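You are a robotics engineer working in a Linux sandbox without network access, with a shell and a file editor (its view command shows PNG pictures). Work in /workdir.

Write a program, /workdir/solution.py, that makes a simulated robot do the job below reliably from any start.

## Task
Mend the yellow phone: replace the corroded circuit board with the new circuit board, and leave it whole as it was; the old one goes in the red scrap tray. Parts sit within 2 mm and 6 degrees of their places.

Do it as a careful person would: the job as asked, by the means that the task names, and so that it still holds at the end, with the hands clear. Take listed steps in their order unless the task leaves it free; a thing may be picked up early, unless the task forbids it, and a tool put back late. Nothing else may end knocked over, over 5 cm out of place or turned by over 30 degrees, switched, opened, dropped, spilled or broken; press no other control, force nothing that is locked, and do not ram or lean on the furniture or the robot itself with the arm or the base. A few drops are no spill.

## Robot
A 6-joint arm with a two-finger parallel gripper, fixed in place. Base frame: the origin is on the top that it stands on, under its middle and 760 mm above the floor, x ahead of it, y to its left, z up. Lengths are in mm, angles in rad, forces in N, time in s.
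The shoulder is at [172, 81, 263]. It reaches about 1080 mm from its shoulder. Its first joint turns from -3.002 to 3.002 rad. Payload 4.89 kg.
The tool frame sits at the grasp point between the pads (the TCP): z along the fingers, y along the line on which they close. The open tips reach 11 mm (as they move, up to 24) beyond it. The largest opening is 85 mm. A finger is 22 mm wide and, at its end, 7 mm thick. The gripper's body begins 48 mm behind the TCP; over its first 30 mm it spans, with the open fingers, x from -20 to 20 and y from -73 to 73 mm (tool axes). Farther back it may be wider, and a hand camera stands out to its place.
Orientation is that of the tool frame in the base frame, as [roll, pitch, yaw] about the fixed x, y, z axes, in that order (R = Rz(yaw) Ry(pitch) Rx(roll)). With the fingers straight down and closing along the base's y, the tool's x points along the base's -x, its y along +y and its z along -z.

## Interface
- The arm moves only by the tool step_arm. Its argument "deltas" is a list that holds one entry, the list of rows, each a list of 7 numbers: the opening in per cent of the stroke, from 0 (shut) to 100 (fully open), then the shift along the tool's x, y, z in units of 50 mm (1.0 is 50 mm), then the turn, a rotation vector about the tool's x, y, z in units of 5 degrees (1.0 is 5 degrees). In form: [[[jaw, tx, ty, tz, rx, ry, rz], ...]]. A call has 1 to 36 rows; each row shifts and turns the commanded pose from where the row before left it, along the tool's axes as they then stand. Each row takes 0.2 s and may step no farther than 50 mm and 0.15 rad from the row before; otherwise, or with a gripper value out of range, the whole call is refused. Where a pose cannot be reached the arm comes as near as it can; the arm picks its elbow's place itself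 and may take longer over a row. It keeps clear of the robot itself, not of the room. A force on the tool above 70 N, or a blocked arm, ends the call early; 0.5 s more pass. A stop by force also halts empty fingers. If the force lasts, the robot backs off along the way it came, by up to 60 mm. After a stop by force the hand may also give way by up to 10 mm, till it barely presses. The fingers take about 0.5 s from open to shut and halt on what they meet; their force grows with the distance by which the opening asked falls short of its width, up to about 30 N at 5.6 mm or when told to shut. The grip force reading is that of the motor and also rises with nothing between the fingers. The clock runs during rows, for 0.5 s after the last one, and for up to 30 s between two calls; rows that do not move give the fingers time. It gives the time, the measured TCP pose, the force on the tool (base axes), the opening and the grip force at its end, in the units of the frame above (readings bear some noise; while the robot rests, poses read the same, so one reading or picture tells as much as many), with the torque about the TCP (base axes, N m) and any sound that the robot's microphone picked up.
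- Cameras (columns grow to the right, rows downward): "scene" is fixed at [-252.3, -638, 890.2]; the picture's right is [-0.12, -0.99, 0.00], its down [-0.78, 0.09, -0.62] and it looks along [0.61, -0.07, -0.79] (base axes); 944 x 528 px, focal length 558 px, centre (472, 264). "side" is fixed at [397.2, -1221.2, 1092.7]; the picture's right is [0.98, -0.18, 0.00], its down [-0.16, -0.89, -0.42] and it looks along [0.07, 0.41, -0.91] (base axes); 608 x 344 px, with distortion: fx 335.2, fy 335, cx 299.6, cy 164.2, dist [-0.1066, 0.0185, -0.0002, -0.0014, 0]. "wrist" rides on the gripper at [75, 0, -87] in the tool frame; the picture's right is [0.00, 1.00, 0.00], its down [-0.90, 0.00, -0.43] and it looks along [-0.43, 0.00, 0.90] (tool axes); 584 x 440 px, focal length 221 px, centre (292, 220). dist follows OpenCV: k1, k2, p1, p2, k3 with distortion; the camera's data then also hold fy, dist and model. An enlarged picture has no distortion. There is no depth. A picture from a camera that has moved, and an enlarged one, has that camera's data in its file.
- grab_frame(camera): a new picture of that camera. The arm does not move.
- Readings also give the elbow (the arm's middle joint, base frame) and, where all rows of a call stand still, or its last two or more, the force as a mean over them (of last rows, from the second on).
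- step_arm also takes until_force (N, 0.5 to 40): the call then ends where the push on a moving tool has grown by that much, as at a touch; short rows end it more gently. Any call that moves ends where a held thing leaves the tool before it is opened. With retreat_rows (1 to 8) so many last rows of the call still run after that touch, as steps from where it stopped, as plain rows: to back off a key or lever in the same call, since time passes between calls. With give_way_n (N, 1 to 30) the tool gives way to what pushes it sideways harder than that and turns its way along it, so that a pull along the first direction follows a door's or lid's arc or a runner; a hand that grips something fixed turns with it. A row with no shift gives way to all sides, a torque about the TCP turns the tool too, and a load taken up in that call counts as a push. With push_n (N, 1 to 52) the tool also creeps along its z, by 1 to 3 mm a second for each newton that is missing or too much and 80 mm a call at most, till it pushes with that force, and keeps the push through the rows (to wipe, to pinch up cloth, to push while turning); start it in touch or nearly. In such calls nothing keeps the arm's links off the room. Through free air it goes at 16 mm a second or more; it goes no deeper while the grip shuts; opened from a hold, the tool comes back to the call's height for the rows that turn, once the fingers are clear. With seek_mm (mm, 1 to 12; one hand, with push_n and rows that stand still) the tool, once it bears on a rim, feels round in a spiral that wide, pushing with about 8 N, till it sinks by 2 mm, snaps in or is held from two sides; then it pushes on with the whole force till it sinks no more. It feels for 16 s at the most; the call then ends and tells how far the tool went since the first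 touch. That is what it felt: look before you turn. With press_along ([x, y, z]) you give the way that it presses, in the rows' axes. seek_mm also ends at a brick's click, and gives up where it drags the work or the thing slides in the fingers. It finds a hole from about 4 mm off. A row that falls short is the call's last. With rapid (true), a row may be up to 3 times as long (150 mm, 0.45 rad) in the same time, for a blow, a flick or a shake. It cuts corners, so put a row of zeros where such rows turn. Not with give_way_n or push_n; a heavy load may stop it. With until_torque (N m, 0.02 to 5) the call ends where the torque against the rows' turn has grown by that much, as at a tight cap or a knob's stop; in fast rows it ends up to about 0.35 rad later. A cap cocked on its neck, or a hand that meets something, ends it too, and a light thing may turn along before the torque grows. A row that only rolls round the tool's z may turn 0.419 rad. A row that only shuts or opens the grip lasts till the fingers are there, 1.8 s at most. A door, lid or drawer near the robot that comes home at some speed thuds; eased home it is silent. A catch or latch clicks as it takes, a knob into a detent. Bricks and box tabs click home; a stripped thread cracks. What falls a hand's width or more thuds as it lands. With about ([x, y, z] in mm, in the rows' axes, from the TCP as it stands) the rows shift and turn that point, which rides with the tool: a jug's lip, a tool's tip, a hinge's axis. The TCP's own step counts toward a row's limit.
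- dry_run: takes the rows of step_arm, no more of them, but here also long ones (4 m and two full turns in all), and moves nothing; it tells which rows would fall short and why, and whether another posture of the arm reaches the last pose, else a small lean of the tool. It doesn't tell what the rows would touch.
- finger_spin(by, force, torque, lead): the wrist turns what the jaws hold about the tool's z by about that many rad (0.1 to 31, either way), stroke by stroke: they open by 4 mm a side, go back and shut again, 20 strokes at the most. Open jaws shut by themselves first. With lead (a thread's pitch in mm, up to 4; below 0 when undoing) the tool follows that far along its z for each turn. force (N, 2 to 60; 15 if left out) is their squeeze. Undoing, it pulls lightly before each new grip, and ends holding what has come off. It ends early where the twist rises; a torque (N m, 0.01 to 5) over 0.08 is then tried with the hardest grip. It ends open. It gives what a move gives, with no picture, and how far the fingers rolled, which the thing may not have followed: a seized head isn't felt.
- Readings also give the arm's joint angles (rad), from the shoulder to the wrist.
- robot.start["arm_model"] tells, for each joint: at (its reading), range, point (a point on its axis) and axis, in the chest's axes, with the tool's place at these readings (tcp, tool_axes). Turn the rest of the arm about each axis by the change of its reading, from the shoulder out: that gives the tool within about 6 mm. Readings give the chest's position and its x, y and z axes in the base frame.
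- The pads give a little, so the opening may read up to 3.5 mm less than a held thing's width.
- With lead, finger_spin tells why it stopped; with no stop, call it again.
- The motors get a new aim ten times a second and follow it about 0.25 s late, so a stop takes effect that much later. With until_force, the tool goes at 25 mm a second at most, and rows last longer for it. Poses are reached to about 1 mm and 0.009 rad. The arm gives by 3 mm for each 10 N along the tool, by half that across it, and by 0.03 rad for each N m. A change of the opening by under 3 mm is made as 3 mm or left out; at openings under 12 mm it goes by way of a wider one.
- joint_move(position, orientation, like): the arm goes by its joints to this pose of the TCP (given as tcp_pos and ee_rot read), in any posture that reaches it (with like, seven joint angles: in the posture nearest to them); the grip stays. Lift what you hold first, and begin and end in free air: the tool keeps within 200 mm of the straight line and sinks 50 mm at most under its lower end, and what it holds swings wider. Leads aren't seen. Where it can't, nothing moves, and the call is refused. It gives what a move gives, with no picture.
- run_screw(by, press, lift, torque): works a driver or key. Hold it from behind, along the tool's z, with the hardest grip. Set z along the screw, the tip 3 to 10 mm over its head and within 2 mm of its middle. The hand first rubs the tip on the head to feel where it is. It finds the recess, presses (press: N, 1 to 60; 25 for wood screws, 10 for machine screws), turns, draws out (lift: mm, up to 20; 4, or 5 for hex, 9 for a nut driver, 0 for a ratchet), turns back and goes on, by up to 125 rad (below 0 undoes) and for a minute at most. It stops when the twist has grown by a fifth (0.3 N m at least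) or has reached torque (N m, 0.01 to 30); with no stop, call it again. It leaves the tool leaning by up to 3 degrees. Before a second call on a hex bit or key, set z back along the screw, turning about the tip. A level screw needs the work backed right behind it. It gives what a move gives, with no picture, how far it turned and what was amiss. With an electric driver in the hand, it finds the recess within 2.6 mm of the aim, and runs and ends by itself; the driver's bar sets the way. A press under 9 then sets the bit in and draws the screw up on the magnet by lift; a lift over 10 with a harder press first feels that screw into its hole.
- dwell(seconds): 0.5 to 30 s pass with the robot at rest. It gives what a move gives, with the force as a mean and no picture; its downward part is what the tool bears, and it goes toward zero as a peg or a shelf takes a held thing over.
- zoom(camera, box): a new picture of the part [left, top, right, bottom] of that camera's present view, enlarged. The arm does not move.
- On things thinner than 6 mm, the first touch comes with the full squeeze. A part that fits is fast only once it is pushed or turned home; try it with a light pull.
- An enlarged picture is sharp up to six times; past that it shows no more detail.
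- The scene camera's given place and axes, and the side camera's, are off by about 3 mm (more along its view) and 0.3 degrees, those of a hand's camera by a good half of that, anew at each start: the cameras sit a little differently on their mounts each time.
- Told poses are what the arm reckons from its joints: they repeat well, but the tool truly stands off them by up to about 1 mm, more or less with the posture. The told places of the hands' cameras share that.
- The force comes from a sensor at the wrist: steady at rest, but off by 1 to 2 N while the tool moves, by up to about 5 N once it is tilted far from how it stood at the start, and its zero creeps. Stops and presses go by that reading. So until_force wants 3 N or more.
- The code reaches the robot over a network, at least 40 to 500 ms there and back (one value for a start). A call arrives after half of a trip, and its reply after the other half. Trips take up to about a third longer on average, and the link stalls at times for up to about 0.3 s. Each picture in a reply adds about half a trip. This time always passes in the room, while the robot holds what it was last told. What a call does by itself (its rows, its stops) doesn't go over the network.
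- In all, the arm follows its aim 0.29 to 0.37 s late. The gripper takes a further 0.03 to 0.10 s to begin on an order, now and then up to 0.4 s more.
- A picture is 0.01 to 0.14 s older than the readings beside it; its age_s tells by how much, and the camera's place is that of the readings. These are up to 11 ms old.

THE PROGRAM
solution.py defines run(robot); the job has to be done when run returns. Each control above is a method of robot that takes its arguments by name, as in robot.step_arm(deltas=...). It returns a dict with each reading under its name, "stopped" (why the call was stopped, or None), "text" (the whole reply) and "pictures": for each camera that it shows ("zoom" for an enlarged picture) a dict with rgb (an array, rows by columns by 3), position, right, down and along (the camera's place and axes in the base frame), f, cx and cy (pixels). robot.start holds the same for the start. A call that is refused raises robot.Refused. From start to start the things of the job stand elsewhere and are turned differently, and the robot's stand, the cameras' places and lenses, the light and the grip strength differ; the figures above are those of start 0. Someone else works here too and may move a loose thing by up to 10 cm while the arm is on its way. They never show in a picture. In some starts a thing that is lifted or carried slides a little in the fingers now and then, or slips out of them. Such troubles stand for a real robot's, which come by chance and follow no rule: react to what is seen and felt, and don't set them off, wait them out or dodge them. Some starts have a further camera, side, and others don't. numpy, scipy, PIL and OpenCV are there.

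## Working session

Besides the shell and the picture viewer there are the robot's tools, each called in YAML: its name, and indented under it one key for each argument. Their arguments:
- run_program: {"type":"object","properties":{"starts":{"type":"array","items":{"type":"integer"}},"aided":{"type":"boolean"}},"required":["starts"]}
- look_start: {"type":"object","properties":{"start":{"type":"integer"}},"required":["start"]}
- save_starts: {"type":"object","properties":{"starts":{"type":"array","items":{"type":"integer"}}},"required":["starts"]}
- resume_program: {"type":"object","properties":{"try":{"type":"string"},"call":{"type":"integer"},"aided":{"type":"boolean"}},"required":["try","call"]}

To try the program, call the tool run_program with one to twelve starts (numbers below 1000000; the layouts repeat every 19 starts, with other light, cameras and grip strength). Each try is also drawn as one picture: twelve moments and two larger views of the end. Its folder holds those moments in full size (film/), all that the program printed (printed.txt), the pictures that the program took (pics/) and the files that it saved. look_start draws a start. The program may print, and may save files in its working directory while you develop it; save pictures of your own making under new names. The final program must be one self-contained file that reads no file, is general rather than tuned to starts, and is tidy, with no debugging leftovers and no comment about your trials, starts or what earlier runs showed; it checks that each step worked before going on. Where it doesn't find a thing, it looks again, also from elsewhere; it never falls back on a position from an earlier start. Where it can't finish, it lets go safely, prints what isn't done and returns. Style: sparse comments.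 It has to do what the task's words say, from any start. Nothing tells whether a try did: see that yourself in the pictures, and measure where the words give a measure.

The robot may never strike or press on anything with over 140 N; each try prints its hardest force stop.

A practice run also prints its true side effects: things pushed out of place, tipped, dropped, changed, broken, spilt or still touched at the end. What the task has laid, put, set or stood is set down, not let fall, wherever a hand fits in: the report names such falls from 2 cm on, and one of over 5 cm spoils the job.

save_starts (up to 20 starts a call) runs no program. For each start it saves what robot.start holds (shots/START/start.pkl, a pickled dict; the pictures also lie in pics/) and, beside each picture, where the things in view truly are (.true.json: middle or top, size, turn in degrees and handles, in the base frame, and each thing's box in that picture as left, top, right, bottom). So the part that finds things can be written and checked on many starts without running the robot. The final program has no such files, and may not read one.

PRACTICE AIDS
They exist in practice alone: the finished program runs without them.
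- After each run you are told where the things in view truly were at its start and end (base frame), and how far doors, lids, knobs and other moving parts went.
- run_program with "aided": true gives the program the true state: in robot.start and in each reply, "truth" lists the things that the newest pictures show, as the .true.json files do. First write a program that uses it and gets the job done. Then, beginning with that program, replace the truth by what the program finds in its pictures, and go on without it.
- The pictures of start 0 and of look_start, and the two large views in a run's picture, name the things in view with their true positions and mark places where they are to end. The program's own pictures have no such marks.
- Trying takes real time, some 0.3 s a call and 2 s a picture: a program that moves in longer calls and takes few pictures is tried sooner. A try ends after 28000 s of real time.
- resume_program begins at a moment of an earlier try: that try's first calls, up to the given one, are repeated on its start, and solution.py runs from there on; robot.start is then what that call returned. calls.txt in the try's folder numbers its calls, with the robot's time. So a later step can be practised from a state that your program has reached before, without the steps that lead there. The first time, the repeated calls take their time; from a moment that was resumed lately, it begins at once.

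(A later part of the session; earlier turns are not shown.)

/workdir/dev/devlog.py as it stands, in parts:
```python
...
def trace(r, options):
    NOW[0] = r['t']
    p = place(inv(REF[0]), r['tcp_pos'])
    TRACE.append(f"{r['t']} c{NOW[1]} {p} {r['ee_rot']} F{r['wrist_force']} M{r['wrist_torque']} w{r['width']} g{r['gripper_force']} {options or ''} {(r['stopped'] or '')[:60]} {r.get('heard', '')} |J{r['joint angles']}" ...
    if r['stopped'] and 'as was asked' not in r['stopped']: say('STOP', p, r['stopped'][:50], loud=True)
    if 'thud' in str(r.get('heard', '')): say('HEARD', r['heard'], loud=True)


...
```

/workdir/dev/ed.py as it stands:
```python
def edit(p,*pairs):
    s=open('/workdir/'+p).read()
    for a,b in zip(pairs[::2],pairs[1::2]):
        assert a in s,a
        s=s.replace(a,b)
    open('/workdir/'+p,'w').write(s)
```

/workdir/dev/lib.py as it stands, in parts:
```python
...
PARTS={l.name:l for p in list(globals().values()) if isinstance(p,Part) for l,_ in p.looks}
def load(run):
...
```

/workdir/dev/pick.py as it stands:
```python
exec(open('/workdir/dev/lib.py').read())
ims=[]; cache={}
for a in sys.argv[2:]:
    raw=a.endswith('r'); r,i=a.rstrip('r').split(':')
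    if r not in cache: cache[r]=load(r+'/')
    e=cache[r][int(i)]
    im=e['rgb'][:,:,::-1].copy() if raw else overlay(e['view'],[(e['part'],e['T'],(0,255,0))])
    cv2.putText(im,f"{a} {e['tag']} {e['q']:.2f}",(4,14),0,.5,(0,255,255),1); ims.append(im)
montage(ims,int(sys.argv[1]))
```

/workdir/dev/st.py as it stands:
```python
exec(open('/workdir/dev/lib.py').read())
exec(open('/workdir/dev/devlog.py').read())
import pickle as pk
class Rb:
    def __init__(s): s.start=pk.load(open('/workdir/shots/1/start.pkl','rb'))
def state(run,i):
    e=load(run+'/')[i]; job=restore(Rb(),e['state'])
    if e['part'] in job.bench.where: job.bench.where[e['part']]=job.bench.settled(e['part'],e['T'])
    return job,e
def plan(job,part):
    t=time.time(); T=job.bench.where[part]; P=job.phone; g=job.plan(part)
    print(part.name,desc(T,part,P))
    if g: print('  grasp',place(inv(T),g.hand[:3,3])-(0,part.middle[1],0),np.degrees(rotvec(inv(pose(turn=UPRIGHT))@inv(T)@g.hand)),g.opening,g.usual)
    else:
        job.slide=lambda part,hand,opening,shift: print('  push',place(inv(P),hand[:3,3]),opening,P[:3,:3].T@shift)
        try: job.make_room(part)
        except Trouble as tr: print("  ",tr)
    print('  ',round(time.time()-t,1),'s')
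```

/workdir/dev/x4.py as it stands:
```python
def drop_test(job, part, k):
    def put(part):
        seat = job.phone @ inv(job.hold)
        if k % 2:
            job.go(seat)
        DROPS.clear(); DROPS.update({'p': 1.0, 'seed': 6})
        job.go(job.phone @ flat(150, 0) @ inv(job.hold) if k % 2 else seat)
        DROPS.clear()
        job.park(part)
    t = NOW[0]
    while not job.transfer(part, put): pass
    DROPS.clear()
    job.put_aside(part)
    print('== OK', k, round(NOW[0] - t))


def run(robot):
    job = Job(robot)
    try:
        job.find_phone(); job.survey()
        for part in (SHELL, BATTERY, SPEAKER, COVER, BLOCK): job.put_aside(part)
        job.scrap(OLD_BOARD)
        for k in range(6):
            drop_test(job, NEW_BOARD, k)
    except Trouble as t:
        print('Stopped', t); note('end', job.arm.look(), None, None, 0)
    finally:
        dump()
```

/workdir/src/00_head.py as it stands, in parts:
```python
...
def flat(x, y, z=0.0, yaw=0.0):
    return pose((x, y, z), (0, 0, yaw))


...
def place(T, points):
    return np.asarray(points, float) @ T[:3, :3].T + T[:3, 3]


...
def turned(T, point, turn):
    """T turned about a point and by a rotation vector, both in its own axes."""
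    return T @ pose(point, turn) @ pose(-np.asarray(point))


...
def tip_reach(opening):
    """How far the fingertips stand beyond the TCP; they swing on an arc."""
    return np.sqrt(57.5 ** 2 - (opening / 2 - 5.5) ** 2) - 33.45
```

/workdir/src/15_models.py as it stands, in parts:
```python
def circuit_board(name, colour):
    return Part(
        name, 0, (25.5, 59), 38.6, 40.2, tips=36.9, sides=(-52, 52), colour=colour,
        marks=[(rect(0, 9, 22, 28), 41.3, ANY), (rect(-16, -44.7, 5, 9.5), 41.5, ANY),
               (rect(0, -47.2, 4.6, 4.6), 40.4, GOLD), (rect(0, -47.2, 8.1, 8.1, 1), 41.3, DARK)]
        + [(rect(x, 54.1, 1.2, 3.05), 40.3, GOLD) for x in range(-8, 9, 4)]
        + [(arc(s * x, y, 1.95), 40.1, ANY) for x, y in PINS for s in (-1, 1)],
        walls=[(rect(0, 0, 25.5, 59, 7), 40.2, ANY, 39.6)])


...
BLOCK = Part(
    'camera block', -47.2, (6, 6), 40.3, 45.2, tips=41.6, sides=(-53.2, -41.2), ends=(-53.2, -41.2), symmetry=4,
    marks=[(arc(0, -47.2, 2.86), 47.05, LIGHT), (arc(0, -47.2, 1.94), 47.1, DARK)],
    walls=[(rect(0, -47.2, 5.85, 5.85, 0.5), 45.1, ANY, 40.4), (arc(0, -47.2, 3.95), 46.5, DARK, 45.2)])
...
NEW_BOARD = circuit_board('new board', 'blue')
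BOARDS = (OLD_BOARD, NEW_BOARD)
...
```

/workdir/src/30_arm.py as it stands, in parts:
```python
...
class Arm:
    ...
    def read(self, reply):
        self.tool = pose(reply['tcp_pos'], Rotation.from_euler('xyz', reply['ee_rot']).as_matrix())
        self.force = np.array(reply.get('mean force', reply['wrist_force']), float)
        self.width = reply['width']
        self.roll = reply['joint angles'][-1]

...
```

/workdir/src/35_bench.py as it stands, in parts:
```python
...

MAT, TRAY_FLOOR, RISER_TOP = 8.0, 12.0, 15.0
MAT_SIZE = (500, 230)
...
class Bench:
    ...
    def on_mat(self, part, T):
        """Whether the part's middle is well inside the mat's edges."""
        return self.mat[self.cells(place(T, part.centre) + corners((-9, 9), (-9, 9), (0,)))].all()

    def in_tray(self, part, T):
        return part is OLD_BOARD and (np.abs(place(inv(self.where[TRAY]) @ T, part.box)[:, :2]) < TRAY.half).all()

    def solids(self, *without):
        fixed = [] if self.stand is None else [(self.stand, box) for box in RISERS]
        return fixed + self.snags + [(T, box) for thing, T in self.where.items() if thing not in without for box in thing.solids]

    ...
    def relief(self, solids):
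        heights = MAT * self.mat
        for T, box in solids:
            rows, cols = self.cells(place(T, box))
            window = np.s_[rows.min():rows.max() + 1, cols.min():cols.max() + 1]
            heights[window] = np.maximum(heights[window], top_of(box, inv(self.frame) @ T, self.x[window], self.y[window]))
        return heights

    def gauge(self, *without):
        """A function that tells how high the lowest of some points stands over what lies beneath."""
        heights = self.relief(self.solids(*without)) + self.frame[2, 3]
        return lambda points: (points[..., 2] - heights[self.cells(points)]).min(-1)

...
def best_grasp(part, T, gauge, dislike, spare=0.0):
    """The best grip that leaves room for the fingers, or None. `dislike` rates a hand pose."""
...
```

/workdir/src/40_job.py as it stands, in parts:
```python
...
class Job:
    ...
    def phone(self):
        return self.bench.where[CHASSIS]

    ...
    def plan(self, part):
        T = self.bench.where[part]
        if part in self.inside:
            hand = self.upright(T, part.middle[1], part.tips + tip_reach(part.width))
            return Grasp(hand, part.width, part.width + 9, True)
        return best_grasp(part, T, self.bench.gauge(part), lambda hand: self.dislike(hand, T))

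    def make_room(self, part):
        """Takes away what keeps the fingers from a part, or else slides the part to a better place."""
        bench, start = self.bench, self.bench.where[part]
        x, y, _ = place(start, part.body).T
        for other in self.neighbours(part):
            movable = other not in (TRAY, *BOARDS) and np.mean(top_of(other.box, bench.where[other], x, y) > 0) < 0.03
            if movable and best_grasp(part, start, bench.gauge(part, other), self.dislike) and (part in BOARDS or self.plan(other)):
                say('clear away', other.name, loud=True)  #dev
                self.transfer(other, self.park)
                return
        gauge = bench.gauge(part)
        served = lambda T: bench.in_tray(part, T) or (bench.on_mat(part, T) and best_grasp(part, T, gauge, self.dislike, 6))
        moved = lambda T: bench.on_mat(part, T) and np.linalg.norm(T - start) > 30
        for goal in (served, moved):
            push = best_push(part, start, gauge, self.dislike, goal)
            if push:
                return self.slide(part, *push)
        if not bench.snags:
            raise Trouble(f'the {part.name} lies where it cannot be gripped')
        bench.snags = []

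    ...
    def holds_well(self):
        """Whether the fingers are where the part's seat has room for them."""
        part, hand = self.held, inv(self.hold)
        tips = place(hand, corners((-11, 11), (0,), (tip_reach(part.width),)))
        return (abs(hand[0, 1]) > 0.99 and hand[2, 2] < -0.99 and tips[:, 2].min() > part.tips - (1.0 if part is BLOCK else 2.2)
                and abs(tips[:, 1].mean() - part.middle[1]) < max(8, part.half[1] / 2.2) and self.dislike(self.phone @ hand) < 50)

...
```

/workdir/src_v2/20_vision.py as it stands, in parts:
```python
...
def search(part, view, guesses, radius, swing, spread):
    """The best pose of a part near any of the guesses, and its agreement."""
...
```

run_program:
  starts: [2,6,10,14]

```text
start 2: the program ran to its end; ended at 696 s after 485 calls; force stops 0; side effects: none; picture: runs/035_start2/film.png
truly, at the start (base frame, mm): new circuit board middle [357.0, -385.0, 17.0], turned 135.0 degrees; phone shell middle [502.0, -530.0, 43.0], turned 135.0 degrees; red scrap tray top [643.0, -672.0, 12.0], turned 135.0 degrees; temperature dial middle [42.0, -414.0, 30.0], turned to 0.0 degrees (shut 0.0, open 120.0); warming plate switch middle [9.0, -394.0, 31.0], turned to -12.0 degrees (shut -12.0, open 12.0); warming plate middle [-28.0, -509.0, 35.0], turned 137.0 degrees; screw dish middle [184.0, -417.0, 7.0], turned 135.0 degrees; battery clip middle [-116.0, -339.0, 53.0], turned to -0.0 degrees (shut 0.0, open 100.0); battery charger middle [-92.0, -318.0, 27.0], turned 132.0 degrees; charger switch middle [-57.0, -246.0, 23.0], turned to -12.0 degrees (shut -12.0, open 12.0)
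truly, at the end (base frame, mm): new circuit board middle [357.0, -385.0, 17.0], turned 135.0 degrees; camera block middle [403.0, -510.0, 11.0], turned 134.0 degrees; battery pack middle [572.0, -599.0, 11.0], turned 130.0 degrees; camera cover middle [519.0, -652.0, 12.0], turned 136.0 degrees; loudspeaker middle [630.0, -541.0, 12.0], turned 135.0 degrees; phone shell middle [458.0, -426.0, 15.0], turned 135.0 degrees; corroded circuit board middle [643.0, -672.0, 14.0], turned 135.0 degrees; red scrap tray top [643.0, -672.0, 12.0], turned 135.0 degrees; screw dish middle [184.0, -417.0, 7.0], turned 135.0 degrees; phone holder middle [504.0, -532.0, 26.0], turned 137.0 degrees; blue repair mat middle [509.0, -523.0, 8.0], turned 135.0 degrees; temperature dial middle [42.0, -414.0, 30.0], turned to 0.0 degrees (shut 0.0, open 120.0); warming plate middle [-28.0, -509.0, 35.0], turned 137.0 degrees; scrap tray middle [643.0, -672.0, 19.0], turned 135.0 degrees; wallet flap middle [217.0, -767.0, 13.0], turned to 0.0 degrees (shut 178.0, open 0.0)
truly, parts that move: temperature dial turns from 0 (shut) to 120 (open) degrees: 0 at the start, 0 to 0 on the way, 0 at the end; warming plate switch turns from -12 (shut) to 12 (open) degrees: -12 at the start, -12 to -12 on the way, -12 at the end; battery clip turns from 0 (shut) to 100 (open) degrees: -0 at the start, -0 to -0 on the way, -0 at the end; charger switch turns from -12 (shut) to 12 (open) degrees: -12 at the start, -12 to -12 on the way, -12 at the end; wallet flap turns from 178 (shut) to 0 (open) degrees: 0 at the start, 0 to 0 on the way, 0 at the end; tweezer leg turns from 0 (shut) to 3 (open) degrees: -0 at the start, -0 to -0 on the way, -0 at the end
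2 67
344 INJECT new board 150/150
346 SLIP new board
352 FOUND new board [128.   1.  15.] [-1. 11.  1.]
354 push new board [126.  74.  38.] [  1. -36.   0.]
371 FOUND new board [131. -36.  15.] [-0. 12.  2.]
372 push new board [128.  37.  37.] [  2. -44.   0.]
390 FOUND new board [132. -81.  16.] [ 1. 12.  3.]
391 grasp new board [  0.   -44.    56.36] [-0.  0. -0.] 60.00
== OK 3 80
423 INJECT new board 145/206
425 SLIP new board
430 FOUND new board [-66.   1.  20.] [ 0. 23.  0.]
432 push new board [-66.  74.  45.] [ -0. -76.   0.]
449 FOUND new board [-68. -77.  15.] [ 9. -2.  0.]
451 grasp new board [  0.   -44.    56.36] [-0. -0.  0.] 60.00
459 STOP [ -67.25 -124.07   29.43] stopped in row 3: the held thing left the tool; th
459 missed new board 43.70
467 FOUND new board [-68. -79.  13.] [5. 2. 9.]
469 push new board [-62.  -4.  38.] [ 1. -4.  0.]
485 FOUND new board [-67. -84.  13.] [7. 0. 8.]
487 grasp new board [  0.   -44.    56.36] [ 0. -0.  0.] 60.00
495 STOP [ -59.99 -130.52   29.43] stopped in row 3: the held thing left the tool; th
495 missed new board 42.90
502 FOUND new board [-71. -85.  13.] [ 7. -1.  8.]
504 grasp new board [  0.   -42.81  56.24] [-0.  -3.8  0. ] 60.00
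510 blocked new board [ 0.15 -0.73 -1.96]
515 FOUND new board [-71. -85.  13.] [ 8. -2.  8.]
517 grasp new board [  0.   -42.74  56.39] [ 0. -4.  0.] 60.00
523 blocked new board [-0.02 -0.5  -1.81]
529 FOUND new board [-71. -85.  13.] [ 7. -2.  8.]
530 grasp new board [  0.   -42.78  56.32] [ 0.  -3.9 -0. ] 60.00
536 blocked new board [ 0.36  0.34 -2.12]
542 FOUND new board [-71. -85.  13.] [ 8. -1.  8.]
543 grasp new board [  0.   -42.76  56.36] [ 0.   -3.96 -0.  ] 60.00
552 STOP [ -63.45 -130.02   29.73] stopped in row 3: the held thing left the tool; th
552 missed new board 40.20
559 FOUND new board [-67. -88.  13.] [ 7. -1. 15.]
561 push new board [-105.  -98.   31.] [4. 1. 0.]
581 FOUND new board [-65. -87.  13.] [ 7. -0. 12.]
582 push new board [-107.  -78.   36.] [4. 1. 0.]
599 FOUND new board [-63. -87.  13.] [6. 2. 8.]
601 grasp new board [ -0.   -36.67  56.36] [-0. -0. -0.] 60.00
== OK 4 208
632 INJECT new board 122/150
634 SLIP new board
640 FOUND new board [120.   0.  16.] [-1. -0.  3.]
641 push new board [134.  74.  35.] [  3. -68.   0.]
659 FOUND new board [107. -63.  17.] [  0.  -0. -17.]
661 push new board [128.   6.  37.] [-1. -4.  0.]
675 FOUND new board [105. -68.  17.] [  0.  -0. -17.]
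677 grasp new board [ -0.   -44.    56.36] [0. 0. 0.] 60.00
== OK 5 74

start 6: the program ran to its end; ended at 585 s after 378 calls; force stops 0; side effects: none; picture: runs/035_start6/film.png
truly, at the start (base frame, mm): new circuit board middle [425.0, -20.0, 17.0], turned 180.0 degrees; phone shell middle [630.0, -20.0, 43.0], turned 180.0 degrees; red scrap tray top [830.0, -20.0, 12.0], turned 180.0 degrees; phone holder middle [630.0, -20.0, 26.0], turned 180.0 degrees; blue repair mat middle [630.0, -10.0, 8.0], turned 180.0 degrees
truly, at the end (base frame, mm): new circuit board middle [752.0, -92.0, 12.0], turned -170.0 degrees; camera block middle [557.0, -82.0, 11.0], turned 169.0 degrees; battery pack middle [734.0, -10.0, 11.0], turned -175.0 degrees; camera cover middle [733.0, -165.0, 8.0], turned 156.0 degrees; loudspeaker middle [728.0, 63.0, 12.0], turned 180.0 degrees; phone shell middle [518.0, 25.0, 15.0], turned 175.0 degrees; corroded circuit board middle [830.0, -21.0, 14.0], turned -180.0 degrees; red scrap tray top [830.0, -20.0, 12.0], turned 180.0 degrees; scrap tray middle [830.0, -20.0, 19.0], turned 180.0 degrees; phone holder middle [630.0, -20.0, 26.0], turned 180.0 degrees; blue repair mat middle [630.0, -10.0, 8.0], turned -180.0 degrees; opening strip middle [869.0, -329.0, 12.0], turned -175.0 degrees; cross bit middle [741.0, -368.0, 16.0], turned 177.0 degrees; star bit middle [734.0, -368.0, 16.0], turned 177.0 degrees; star bit middle [755.0, -369.0, 16.0], turned 177.0 degrees; flat bit middle [748.0, -370.0, 16.0], turned 177.0 degrees
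truly, parts that move: wallet flap turns from 178 (shut) to 0 (open) degrees: 0 at the start, 0 to 0 on the way, 0 at the end; tweezer leg turns from 0 (shut) to 3 (open) degrees: -0 at the start, -0 to -0 on the way, -0 at the end; temperature dial turns from 0 (shut) to 120 (open) degrees: 0 at the start, 0 to 0 on the way, 0 at the end; warming plate switch turns from -12 (shut) to 12 (open) degrees: -12 at the start, -12 to -12 on the way, -12 at the end
161 INJECT new board 187/205
163 SLIP new board
170 FOUND new board [-40.   1.  28.] [  0. -45.   0.]
172 push new board [-39.  75.  59.] [  0. -36.   0.]
194 FOUND new board [-53. -23.  19.] [  0. -22.   0.]
196 push new board [-53.  50.  43.] [  0. -52.   0.]
215 FOUND new board [-64. -77.  17.] [  0. -17.  -2.]
217 grasp new board [ -0.   -44.    56.36] [ 0. -0.  0.] 60.00
224 blocked new board [-0.74  0.84 -1.4 ]
232 FOUND new board [-63. -77.  17.] [  0. -17.  -2.]
234 push new board [-25. -88.  42.] [-20.   1.   0.]
255 FOUND new board [-68. -78.  10.] [-0. -0. -0.]
257 grasp new board [ -0.   -44.    56.36] [0. 0. 0.] 60.00
== OK 0 127
288 INJECT new board 38/150
289 SLIP new board
295 FOUND new board [42.  4. 26.] [ 0. 41. -0.]
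297 push new board [42. 77. 60.] [ -0. -36.   0.]
316 FOUND new board [ 51. -19.  20.] [ 0. 23. -0.]
318 push new board [51. 54. 43.] [ -1. -60.   0.]
337 FOUND new board [ 60. -80.  18.] [ 0. 18.  1.]
339 grasp new board [ -0.   -44.    56.36] [0. 0. 0.] 60.00
== OK 1 86
372 INJECT new board 64/206
373 SLIP new board
380 FOUND new board [-153.   -2.   21.] [ -0. -25.  -2.]
381 push new board [-150.   71.   45.] [ -2. -76.   0.]
401 FOUND new board [-169.  -70.   10.] [  0.  -0. -11.]
403 push new board [-207.  -63.   31.] [ 59. -11.   0.]
424 FOUND new board [-109.  -83.   10.] [  0.  -0. -11.]
426 grasp new board [  0.   -44.    56.36] [0. 0. 0.] 60.00
== OK 2 83
457 INJECT new board 117/150
459 SLIP new board
465 FOUND new board [122.   0.  16.] [-1. -0.  3.]
467 push new board [136.  74.  34.] [  3. -68.   0.]
486 FOUND new board [120. -67.  16.] [-1. -0. -7.]
488 push new board [129.   5.  37.] [-1. -4.  0.]
504 FOUND new board [119. -74.  17.] [-1. -0. -7.]
506 grasp new board [  0.   -44.    56.36] [0. 0. 0.] 60.00
513 missed new board 43.60
521 FOUND new board [124. -78.  17.] [-1. -0. 10.]
522 push new board [ 136. -150.   40.] [-6. 35.  0.]
540 FOUND new board [116. -41.  16.] [-0.  0. 10.]
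542 push new board [ 129. -113.   38.] [-6. 35.  0.]
558 FOUND new board [116. -35.  14.] [ 5. -0. 10.]
559 push new board [103.  37.  37.] [  6. -35.   0.]
580 FOUND new board [122. -72.  12.] [ 4. -1. 10.]
Stopped the new board lies where it cannot be gripped

start 10: the program ran to its end; ended at 450 s after 258 calls; force stops 0; side effects: none; picture: runs/035_start10/film.png
truly, at the start (base frame, mm): new circuit board middle [425.0, -20.0, 17.0], turned 180.0 degrees; phone shell middle [630.0, -20.0, 43.0], turned 180.0 degrees; red scrap tray top [830.0, -20.0, 12.0], turned 180.0 degrees; wallet flap middle [595.0, -389.0, 13.0], turned to 0.0 degrees (shut 178.0, open 0.0); star bit middle [659.0, -362.0, 16.0], turned 177.0 degrees; star bit middle [681.0, -363.0, 16.0], turned 177.0 degrees; cross bit middle [661.0, -406.0, 16.0], turned 177.0 degrees; flat bit middle [668.0, -406.0, 16.0], turned 177.0 degrees; flat bit middle [696.0, -364.0, 16.0], turned 177.0 degrees; bit wallet middle [698.0, -395.0, 18.0], turned 177.0 degrees; phone middle [617.0, -548.0, 24.0], turned 178.0 degrees; phone middle [618.0, -552.0, 16.0], turned 178.0 degrees; screw dish middle [325.0, -165.0, 7.0], turned 180.0 degrees; warming plate middle [240.0, -380.0, 35.0], turned -178.0 degrees; phone middle [716.0, -566.0, 25.0], turned -180.0 degrees; glue tube middle [808.0, -450.0, 22.0], turned -142.0 degrees
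truly, at the end (base frame, mm): new circuit board middle [564.0, -119.0, 16.0], turned 178.0 degrees; camera block middle [534.0, -78.0, 11.0], turned 179.0 degrees; battery pack middle [730.0, -9.0, 11.0], turned -180.0 degrees; camera cover middle [730.0, -92.0, 12.0], turned -180.0 degrees; loudspeaker middle [729.0, 64.0, 12.0], turned -180.0 degrees; phone shell middle [520.0, 25.0, 15.0], turned 177.0 degrees; corroded circuit board middle [830.0, -20.0, 14.0], turned -180.0 degrees; red scrap tray top [830.0, -20.0, 12.0], turned -180.0 degrees; phone holder middle [630.0, -20.0, 26.0], turned -180.0 degrees; blue repair mat middle [630.0, -10.0, 8.0], turned 180.0 degrees; star bit middle [659.0, -362.0, 16.0], turned 177.0 degrees; wallet flap middle [595.0, -389.0, 13.0], turned to 0.0 degrees (shut 178.0, open 0.0); cross bit middle [666.0, -364.0, 16.0], turned 177.0 degrees; flat bit middle [673.0, -363.0, 16.0], turned 177.0 degrees; star bit middle [681.0, -363.0, 16.0], turned 177.0 degrees; cross bit middle [688.0, -365.0, 16.0], turned 177.0 degrees
truly, parts that move: wallet flap turns from 178 (shut) to 0 (open) degrees: 0 at the start, 0 to 0 on the way, 0 at the end; tweezer leg turns from 0 (shut) to 3 (open) degrees: -0 at the start, -0 to -0 on the way, -0 at the end; temperature dial turns from 0 (shut) to 120 (open) degrees: 0 at the start, 0 to 0 on the way, 0 at the end; warming plate switch turns from -12 (shut) to 12 (open) degrees: -12 at the start, -12 to -12 on the way, -12 at the end
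194 INJECT new board 186/205
196 SLIP new board
204 FOUND new board [-40.  -3.  27.] [  0. -44.  -0.]
206 push new board [-40.  71.  59.] [ -0. -36.   0.]
232 FOUND new board [-52. -24.  20.] [  0. -22.   0.]
234 push new board [-53.  49.  43.] [  0. -52.   0.]
256 FOUND new board [-62. -77.  18.] [  1. -17.  -1.]
258 grasp new board [  0.   -44.    56.36] [ 0. -0.  0.] 60.00
267 blocked new board [ 0.05  1.12 -1.13]
275 FOUND new board [-62. -77.  18.] [  1. -18.  -1.]
278 push new board [-61.  -4.  42.] [ -0. -20.   0.]
296 FOUND new board [-66. -99.  16.] [  7. -13.  -1.]
298 grasp new board [  0.   -22.    56.36] [-0. -0. -0.] 60.00
307 blocked new board [ 0.13  0.4  -2.88]
314 FOUND new board [-66. -99.  17.] [  7. -14.  -1.]
317 grasp new board [  0.   -22.    56.36] [-0.  0. -0.] 60.00
326 blocked new board [ 0.6   0.26 -3.56]
333 FOUND new board [-66. -99.  17.] [  7. -14.  -1.]
336 grasp new board [  0.   -22.    56.36] [-0.  0. -0.] 60.00
345 blocked new board [-0.01  0.29 -3.25]
353 FOUND new board [-66. -99.  17.] [  7. -14.  -1.]
355 grasp new board [  0.   -22.    56.36] [ 0. -0. -0.] 60.00
364 blocked new board [ 0.12  0.09 -3.14]
371 FOUND new board [-66. -99.  17.] [  7. -14.  -1.]
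374 grasp new board [ -0.   -22.    56.36] [-0.  0.  0.] 60.00
383 blocked new board [ 0.09 -0.26 -3.36]
390 FOUND new board [-66. -99.  17.] [  7. -14.  -1.]
393 grasp new board [  0.   -22.    56.86] [ 0. -0. -0.] 60.00
402 blocked new board [-0.23  0.35 -2.86]
409 FOUND new board [-66. -99.  17.] [  7. -14.  -1.]
411 grasp new board [  0.   -22.    56.86] [-0.  0. -0.] 60.00
420 blocked new board [-0.09  0.27 -2.9 ]
427 FOUND new board [-66. -99.  17.] [  7. -14.  -1.]
430 grasp new board [  0.   -22.    56.86] [ 0. -0.  0.] 60.00
439 blocked new board [ 0.01  0.43 -3.02]
446 FOUND new board [-66. -99.  16.] [  7. -13.  -1.]
Stopped the new board could not be brought to its place

start 14: the program ran to its end; ended at 376 s after 243 calls; force stops 0; side effects: none; picture: runs/035_start14/film.png
truly, at the start (base frame, mm): new circuit board middle [244.0, 216.0, 17.0], turned -135.0 degrees; phone shell middle [389.0, 361.0, 43.0], turned -135.0 degrees; red scrap tray top [530.0, 502.0, 12.0], turned -135.0 degrees; phone holder middle [389.0, 361.0, 26.0], turned -135.0 degrees; blue repair mat middle [382.0, 368.0, 8.0], turned -135.0 degrees; scrap tray middle [530.0, 502.0, 19.0], turned -135.0 degrees
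truly, at the end (base frame, mm): new circuit board middle [401.0, 257.0, 18.0], turned -138.0 degrees; battery pack middle [453.0, 439.0, 11.0], turned -135.0 degrees; camera cover middle [510.0, 380.0, 12.0], turned -135.0 degrees; loudspeaker middle [400.0, 490.0, 12.0], turned -135.0 degrees; phone shell middle [284.0, 318.0, 15.0], turned -135.0 degrees; corroded circuit board middle [530.0, 503.0, 14.0], turned -135.0 degrees; red scrap tray top [531.0, 502.0, 12.0], turned -135.0 degrees; phone holder middle [389.0, 360.0, 26.0], turned -135.0 degrees; blue repair mat middle [382.0, 368.0, 8.0], turned -135.0 degrees; star bit middle [651.0, 139.0, 16.0], turned -138.0 degrees; cross bit middle [657.0, 143.0, 16.0], turned -138.0 degrees; wallet flap middle [625.0, 75.0, 13.0], turned to 0.0 degrees (shut 178.0, open 0.0); flat bit middle [662.0, 149.0, 16.0], turned -138.0 degrees; star bit middle [667.0, 154.0, 16.0], turned -138.0 degrees; cross bit middle [674.0, 158.0, 16.0], turned -138.0 degrees; flat bit middle [679.0, 164.0, 16.0], turned -138.0 degrees
truly, parts that move: wallet flap turns from 178 (shut) to 0 (open) degrees: 0 at the start, 0 to 0 on the way, 0 at the end; tweezer leg turns from 0 (shut) to 3 (open) degrees: -0 at the start, -0 to -0 on the way, -0 at the end; temperature dial turns from 0 (shut) to 120 (open) degrees: 0 at the start, 0 to 0 on the way, 0 at the end; warming plate switch turns from -12 (shut) to 12 (open) degrees: -12 at the start, -12 to -12 on the way, -12 at the end
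168 INJECT new board 156/205
170 SLIP new board
177 FOUND new board [-58.   0.  24.] [0. 0. 0.]
179 push new board [-58.  73.  43.] [  0. -60.   0.]
198 FOUND new board [-60. -62.  23.] [  9. -14.   0.]
200 push new board [-61.  11.  54.] [  1. -20.   0.]
217 FOUND new board [-65. -82.  19.] [  7. -13.  -2.]
219 grasp new board [  0.   -42.81  56.24] [ 0.   -3.81 -0.  ] 60.00
227 blocked new board [ 0.53 -0.21 -3.1 ]
234 FOUND new board [-65. -82.  19.] [  7. -13.  -2.]
236 grasp new board [  0.   -42.86  56.12] [-0.   -3.64  0.  ] 60.00
246 blocked new board [ 0.08  0.54 -2.95]
252 FOUND new board [-65. -82.  18.] [  7. -13.  -2.]
254 grasp new board [  0.   -42.84  56.6 ] [ 0.   -3.62 -0.  ] 60.00
264 blocked new board [ 0.16 -0.45 -2.58]
271 FOUND new board [-65. -82.  18.] [  7. -13.  -2.]
273 grasp new board [  0.   -42.81  56.67] [ 0.   -3.71 -0.  ] 60.00
281 blocked new board [ 0.49 -0.4  -2.87]
288 FOUND new board [-65. -82.  18.] [  7. -13.  -2.]
290 grasp new board [  0.   -42.86  56.56] [-0.   -3.56 -0.  ] 60.00
298 blocked new board [-0.38  0.33 -2.26]
304 FOUND new board [-65. -82.  19.] [  7. -13.  -2.]
306 grasp new board [  0.   -42.81  56.25] [ 0.   -3.81 -0.  ] 60.00
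315 blocked new board [ 0.32  0.5  -2.91]
321 FOUND new board [-65. -82.  18.] [  7. -13.  -2.]
323 grasp new board [  0.   -42.81  56.67] [-0.   -3.71  0.  ] 60.00
332 blocked new board [ 0.64 -0.22 -2.52]
338 FOUND new board [-65. -82.  19.] [  7. -13.  -2.]
340 grasp new board [ -0.   -42.86  56.13] [ 0.   -3.66  0.  ] 60.00
349 blocked new board [-0.44 -0.16 -3.  ]
355 FOUND new board [-65. -82.  19.] [  7. -13.  -2.]
357 grasp new board [ -0.   -42.88  56.09] [-0.  -3.6  0. ] 60.00
366 blocked new board [-0.65 -0.05 -3.17]
372 FOUND new board [-65. -82.  18.] [  7. -13.  -2.]
Stopped the new board could not be brought to its place
```

```bash
cd /workdir && python - <<'EOF'
import json,glob
for s in (2,10,14,6):
    for f in sorted(glob.glob(f'shots/{s}/pics/*.true.json'))[:3]:
        d=json.load(open(f)); d=d if isinstance(d,list) else d.get('things',d)
        for t in d:
            if 'mat' in str(t.get('name')) or 'holder' in str(t.get('name')): print(s,{k:v for k,v in t.items() if k!='box'})
        break
EOF
grep -B4 -A1 "blocked new" runs/035_start14/trace.txt | sed -e 's/|J.*//' | cut -c1-190 | head -8; grep -B5 "missed new" runs/035_start2/trace.txt | sed -e 's/|J.*//' | cut -c1-190 | head -7; grep "see new" runs/035_start14/trace.txt | sed -n 2,3p;  grep "see new" runs/035_start10/trace.txt | sed -n 3,3p; grep "## 45[0-9].*see new" runs/035_start2/trace.txt; grep "## 5[01][0-9].*see new" runs/035_start6/trace.txt
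```

```text
14 {'name': 'phone holder', 'centre': [389.0, 361.0, 26.0], 'size': [84.0, 170.0, 37.0], 'yaw': -135.0, 'tilt': 0, 'foot_top_z': [8.0, 45.0]}
14 {'name': 'blue repair mat', 'centre': [382.0, 368.0, 8.0], 'size': [500.0, 230.0, 15.0], 'yaw': -135.0, 'tilt': 0, 'foot_top_z': [0.0, 15.0]}
6 {'name': 'phone holder', 'centre': [630.0, -20.0, 26.0], 'size': [84.0, 170.0, 37.0], 'yaw': 180.0, 'tilt': 0, 'foot_top_z': [8.0, 45.0]}
6 {'name': 'blue repair mat', 'centre': [630.0, -10.0, 8.0], 'size': [500.0, 230.0, 15.0], 'yaw': 180.0, 'tilt': 0, 'foot_top_z': [0.0, 15.0]}
222.3 c144 [ -75.49 -127.11   76.16] [2.908, -0.057, 2.32] F[-0.3, -0.1, -0.2] M[0.02, -0.04, 0.03] w60.5 g0.0    
## 222 c145 [42] see new board [-64.8 -82.1  18.8] r[  6.8 -13.6  -2.2] 0.97 
224.6 c146 [ -75.92 -127.11   54.06] [2.908, -0.057, 2.32] F[-0.9, 0.4, 0.0] M[-0.06, -0.15, -0.01] w60.5 g0.0 {'until_force': 6}   
227.0 c147 [ -70.54 -125.99   32.06] [2.909, -0.056, 2.32] F[-0.3, 0.6, 0.9] M[-0.12, -0.06, 0.0] w60.5 g0.5 {'until_force': 6} stopped in row 7: the force on the tool changed by as much a  
## 227 c147 blocked new board [ 0.53 -0.21 -3.1 ]
228.2 c148 [ -70.89 -125.92   76.36] [2.908, -0.057, 2.32] F[-0.8, 1.0, -1.1] M[-0.1, -0.14, -0.01] w60.5 g0.0    
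--
240.8 c155 [ -75.56 -128.03   75.86] [2.914, -0.059, 2.318] F[-0.4, 0.6, 0.1] M[-0.08, -0.09, 0.01] w60.5 g0.0    
## 147 c105 grasp new board [ 0.    0.   57.36] [0. 0. 0.] 60.00
150.4 c106 [-205.94   -0.66   69.23] [-3.14, 0.002, 0.789] F[0.0, 0.3, 0.8] M[-0.03, 0.01, 0.0] w60.5 g0.1    
## 150 c107 [24] see new board [-204.7    0.4   16.5] r[ 0.1 -0.1 -0. ] 0.98 
153.0 c108 [-205.38   -0.1    35.23] [-3.14, 0.002, 0.789] F[-1.3, 0.3, 0.4] M[-0.03, -0.18, 0.0] w60.5 g0.1 {'until_force': 6}   
154.7 c109 [-205.02   -0.17   38.83] [3.135, 0.002, 0.79] F[-2.7, 2.1, 10.6] M[-0.06, -0.3, 0.02] w40.2 g3.4    
## 155 c109 missed new board 40.20
--
## 222 c145 [42] see new board [-64.8 -82.1  18.8] r[  6.8 -13.6  -2.2] 0.97 
## 241 c156 [49] see new board [-64.7 -82.2  18.5] r[  6.7 -13.4  -2.2] 0.97 
## 302 c171 [52] see new board [-65.7 -99.4  16.3] r[  6.9 -13.2  -0.7] 0.98 
## 453 c314 [110] see new board [-68.1 -76.6  15. ] r[ 8.7 -1.5  0.3] 0.99 
## 508 c330 [125] see new board [119.3 -73.6  16.6] r[-1.1 -0.1 -7. ] 0.99 
```

```bash
cd /workdir && cat > /tmp/s1.py <<'EOF'
import re,glob,numpy as np,collections
exec(open('/workdir/dev/lib.py').read())
R=collections.defaultdict(list)
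for f in sorted(glob.glob('runs/03[0-5]*/trace.txt')+glob.glob('runs/02[89]*/trace.txt')):
    L=open(f).read().splitlines(); seen=set()
    for i,l in enumerate(L):
        m=re.match(r'## \d+ c\d+ grasp (.*?) \[',l)
        if m and m.group(1) not in seen:
            n=m.group(1); p=PARTS[n]
            rows=[x for x in L[i+1:i+7] if not x.startswith('##')]
            see=[x for x in L[i+1:i+4] if ' see ' in x]
            if not see or "'until_force': 6" not in rows[1]: continue
            seen.add(n)
            z=[float(re.search(r'\[(.*?)\]',x).group(1).split()[2]) for x in rows[:3]]
            sz=float(re.findall(r'\[(.*?)\]',see[0])[1].split()[2])
            top=p.top if p is not NEW_BOARD else 16.6
            t=p.tips+tip_reach(p.width)+top-p.top
            R[n].append((sz-top,z[1]-t,z[2]-t,z[1]-t-(sz-top),z[2]-t-(sz-top)))
for n,v in R.items():
    v=np.array(v); print(f'{n:15}',len(v),'see dz, end, gripped, end-rel, gripped-rel: mean',v.mean(0),'sd',v.std(0),'max',v.max(0))
EOF
python /tmp/s1.py; python dev/pick.py 2 035_start14:42 035_start10:52r 035_start2:110 035_start6:125
```

```text
shell           40 see dz, end, gripped, end-rel, gripped-rel: mean [ 0.03 -0.04  0.22 -0.07  0.19] sd [0.21 0.41 0.39 0.37 0.36] max [0.3  0.79 1.   0.59 0.8 ]
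loudspeaker     39 see dz, end, gripped, end-rel, gripped-rel: mean [-0.05 -0.32 -0.19 -0.28 -0.15] sd [0.09 0.3  0.45 0.33 0.46] max [0.1  0.2  1.32 0.3  1.22]
camera cover    39 see dz, end, gripped, end-rel, gripped-rel: mean [-0.04 -0.26 -0.17 -0.22 -0.12] sd [0.13 0.39 0.53 0.41 0.55] max [0.2  0.4  1.07 0.47 1.07]
camera block    16 see dz, end, gripped, end-rel, gripped-rel: mean [-22.04 -21.81 -21.74   0.22   0.3 ] sd [15.35 15.16 15.3   0.4   0.36] max [2.2  2.12 2.12 0.81 0.71]
corroded board  29 see dz, end, gripped, end-rel, gripped-rel: mean [-0.   -0.09  0.24 -0.08  0.24] sd [0.15 0.35 1.01 0.35 0.98] max [0.2 0.9 5.3 0.7 5.1]
new board       26 see dz, end, gripped, end-rel, gripped-rel: mean [0.02 0.41 1.89 0.4  1.88] sd [0.17 1.43 6.64 1.4  6.61] max [ 0.4   7.13 34.23  7.03 34.13]
battery         16 see dz, end, gripped, end-rel, gripped-rel: mean [-26.56 -23.83 -26.75   2.73  -0.19] sd [13.88 21.31 13.97  8.38  0.82] max [ 3.4  28.58  3.18 25.18  0.61]
```

View /tmp/m.png

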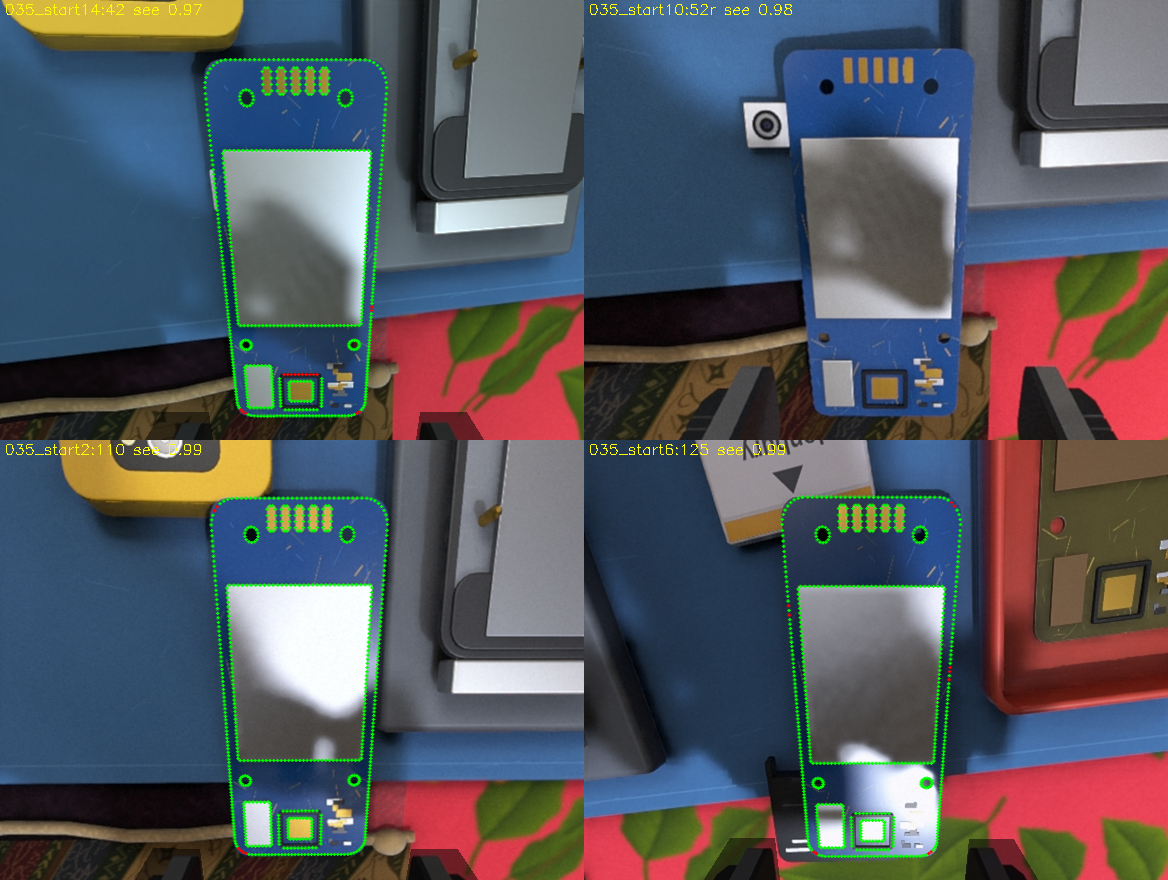

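```bash
cd /workdir && cat > /tmp/e6.py <<'EOF'
exec(open('dev/ed.py').read())
edit('src/15_models.py','tips=36.9','tips=36.1')
edit('src/35_bench.py',
'''MAT, TRAY_FLOOR, RISER_TOP = 8.0, 12.0, 15.0''','''CLOTH, MAT, TRAY_FLOOR, RISER_TOP = 3.5, 8.0, 12.0, 15.0''',
'''    def gauge(self, *without):
        """A function that tells how high the lowest of some points stands over what lies beneath."""
        heights = self.relief(self.solids(*without)) + self.frame[2, 3]
''','''    def gauge(self, part, *without):
        """A function that tells how high the lowest of some points stands over what lies around the part."""
        floor = min(self.frame[2, 3] + CLOTH, place(self.where[part], part.box)[:, 2].min())
        heights = np.maximum(self.relief(self.solids(part, *without)) + self.frame[2, 3], floor)
''')
edit('src/40_job.py',
'''        gauge = bench.gauge(part)
        served = lambda T: bench.in_tray(part, T) or (bench.on_mat(part, T) and best_grasp(part, T, gauge, self.dislike, 6))
        moved = lambda T: bench.on_mat(part, T) and np.linalg.norm(T - start) > 30
        for goal in (served, moved):
''','''        # The block is light enough to be shoved along.
        gauge = bench.gauge(part, BLOCK)

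        def served(T):
            laid = part.laid(T, self.phone[2, 3] + MAT)
            T = laid if part is not BLOCK and gauge(place(laid, part.body)) > -1 else T
            return bench.in_tray(part, T) or (bench.on_mat(part, T) and best_grasp(part, T, gauge, self.dislike, 6))

        for goal in (served, lambda T: bench.on_mat(part, T) and np.linalg.norm(T - start) > 20):
''',
'''tips[:, 2].min() > part.tips - (1.0 if part is BLOCK else 2.2)''','''tips[:, 2].min() > part.tips - (1.0 if part is BLOCK else 1.5 if part in BOARDS else 2.2)''')
EOF
python /tmp/e6.py; python dev/build.py dev/x4.py; cat > /tmp/t9.py <<'EOF'
exec(open('/workdir/dev/st.py').read())
for run,ii in (('035_start14',(42,)),('035_start10',(52,)),('035_start2',(110,)),('035_start6',(125,-1))):
    for i in ii:
        job,e=state(run,i); job.bench.snags=[]; job.transfer=lambda o,p: None
        print(run[4:],i,end=' '); plan(job,NEW_BOARD)
job,e=state('035_start14',24)
P=job.phone
for u,z,r in ((-205,15,0),(-153,19.5,-25),(-140,19.5,-26),(-105,22,0),(-66,18.6,23),(-58,22,0),(-40,26.5,-45),(-53,17.6,-22),(42,24.6,41),(51,18.5,23),(80,15.4,0),(100,15.4,0),(120,15.4,0),(128,13.5,11),(140,18,-25)):
    job.bench.where[NEW_BOARD]=turned(P@flat(u,0,z-38.6),NEW_BOARD.centre,(0,np.radians(r),0)); plan(job,NEW_BOARD)
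EOF
python /tmp/t9.py | cut -c1-120 | paste - - - | tr -s ' \t' ' '
```

```text
1626 lines
start14 42 new board [-64.81 -82.09 18.78] rot [ 6.8 -13.6 -2.2] push [-25.77 -87.94 42.29] 0 [-12. 0.29 0. ] 1.0 s
start10 52 new board [-65.67 -99.36 16.26] rot [ 6.9 -13.2 -0.7] the new board lies where it cannot be gripped 0.9 s
start2 110 new board [-68.14 -76.58 14.96] rot [ 8.7 -1.5 0.3] push [-68.66 -3.96 44.53] 14 [ 0.03 -4. 0. ] 0.3 s
start6 125 new board [119.32 -73.64 16.56] rot [-1.1 -0.1 -7. ] grasp [ 0. -44. 56.06] [ 0. -0. -0.] 60.0 False 0.0 s
start6 -1 new board [121.91 -72.18 12.01] rot [ 4.1 -0.7 10.5] the new board lies where it cannot be gripped 2.1 s
new board [-205. -0. 16.6] rot [0. 0. 0.] grasp [ 0. 0. 56.56] [0. 0. 0.] 60.0 True 0.0 s
new board [-153.34 -0. 21.03] rot [ -0. -25. 0.] push [-153. 73. 44.26] 14 [ -0. -84. 0.] 1.0 s
new board [-140.35 -0. 21.02] rot [ -0. -26. -0.] push [-140. 73. 44.53] 14 [ -0. -84. 0.] 1.0 s
new board [-105. -0. 23.6] rot [0. 0. 0.] grasp [ 0. -36.67 56.06] [0. 0. 0.] 60.0 False 0.0 s
new board [-65.69 0. 20.14] rot [ 0. 23. -0.] push [-66. -73. 42.93] 14 [-0. 28. 0.] 6.1 s
new board [-58. -0. 23.6] rot [0. 0. 0.] push [-58. 73. 42.53] 14 [ -0. -60. 0.] 0.7 s
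new board [-40.57 0. 27.87] rot [ -0. -45. 0.] push [-40. -73. 58.65] 14 [-0. 28. 0.] 6.3 s
new board [-53.3 -0. 19.14] rot [ 0. -22. 0.] push [-53. -73. 42.53] 14 [-0. 28. 0.] 5.2 s
new board [42.52 -0. 26. ] rot [ 0. 41. -0.] push [ 42. -73. 58.53] 14 [-0. 28. 0.] 6.6 s
new board [51.31 0. 20.04] rot [ 0. 23. -0.] push [ 51. -73. 42.53] 14 [-0. 28. 0.] 4.4 s
new board [80. -0. 17.] rot [0. 0. 0.] push [ 80. -73. 37.93] 14 [-0. 68. 0.] 0.7 s
new board [100. -0. 17.] rot [0. 0. 0.] grasp [-0. 0. 56.56] [0. 0. 0.] 60.0 True 0.0 s
new board [120. 0. 17.] rot [0. 0. 0.] push [120. -73. 37.93] 14 [-0. 68. 0.] 0.7 s
new board [128.15 0. 15.09] rot [-0. 11. -0.] push [128. 73. 37.93] 14 [ -0. -84. 0.] 0.8 s
new board [139.66 0. 19.53] rot [ -0. -25. 0.] push [140. 73. 39.2] 0 [ -0. -20. 0.] 3.1 s
```

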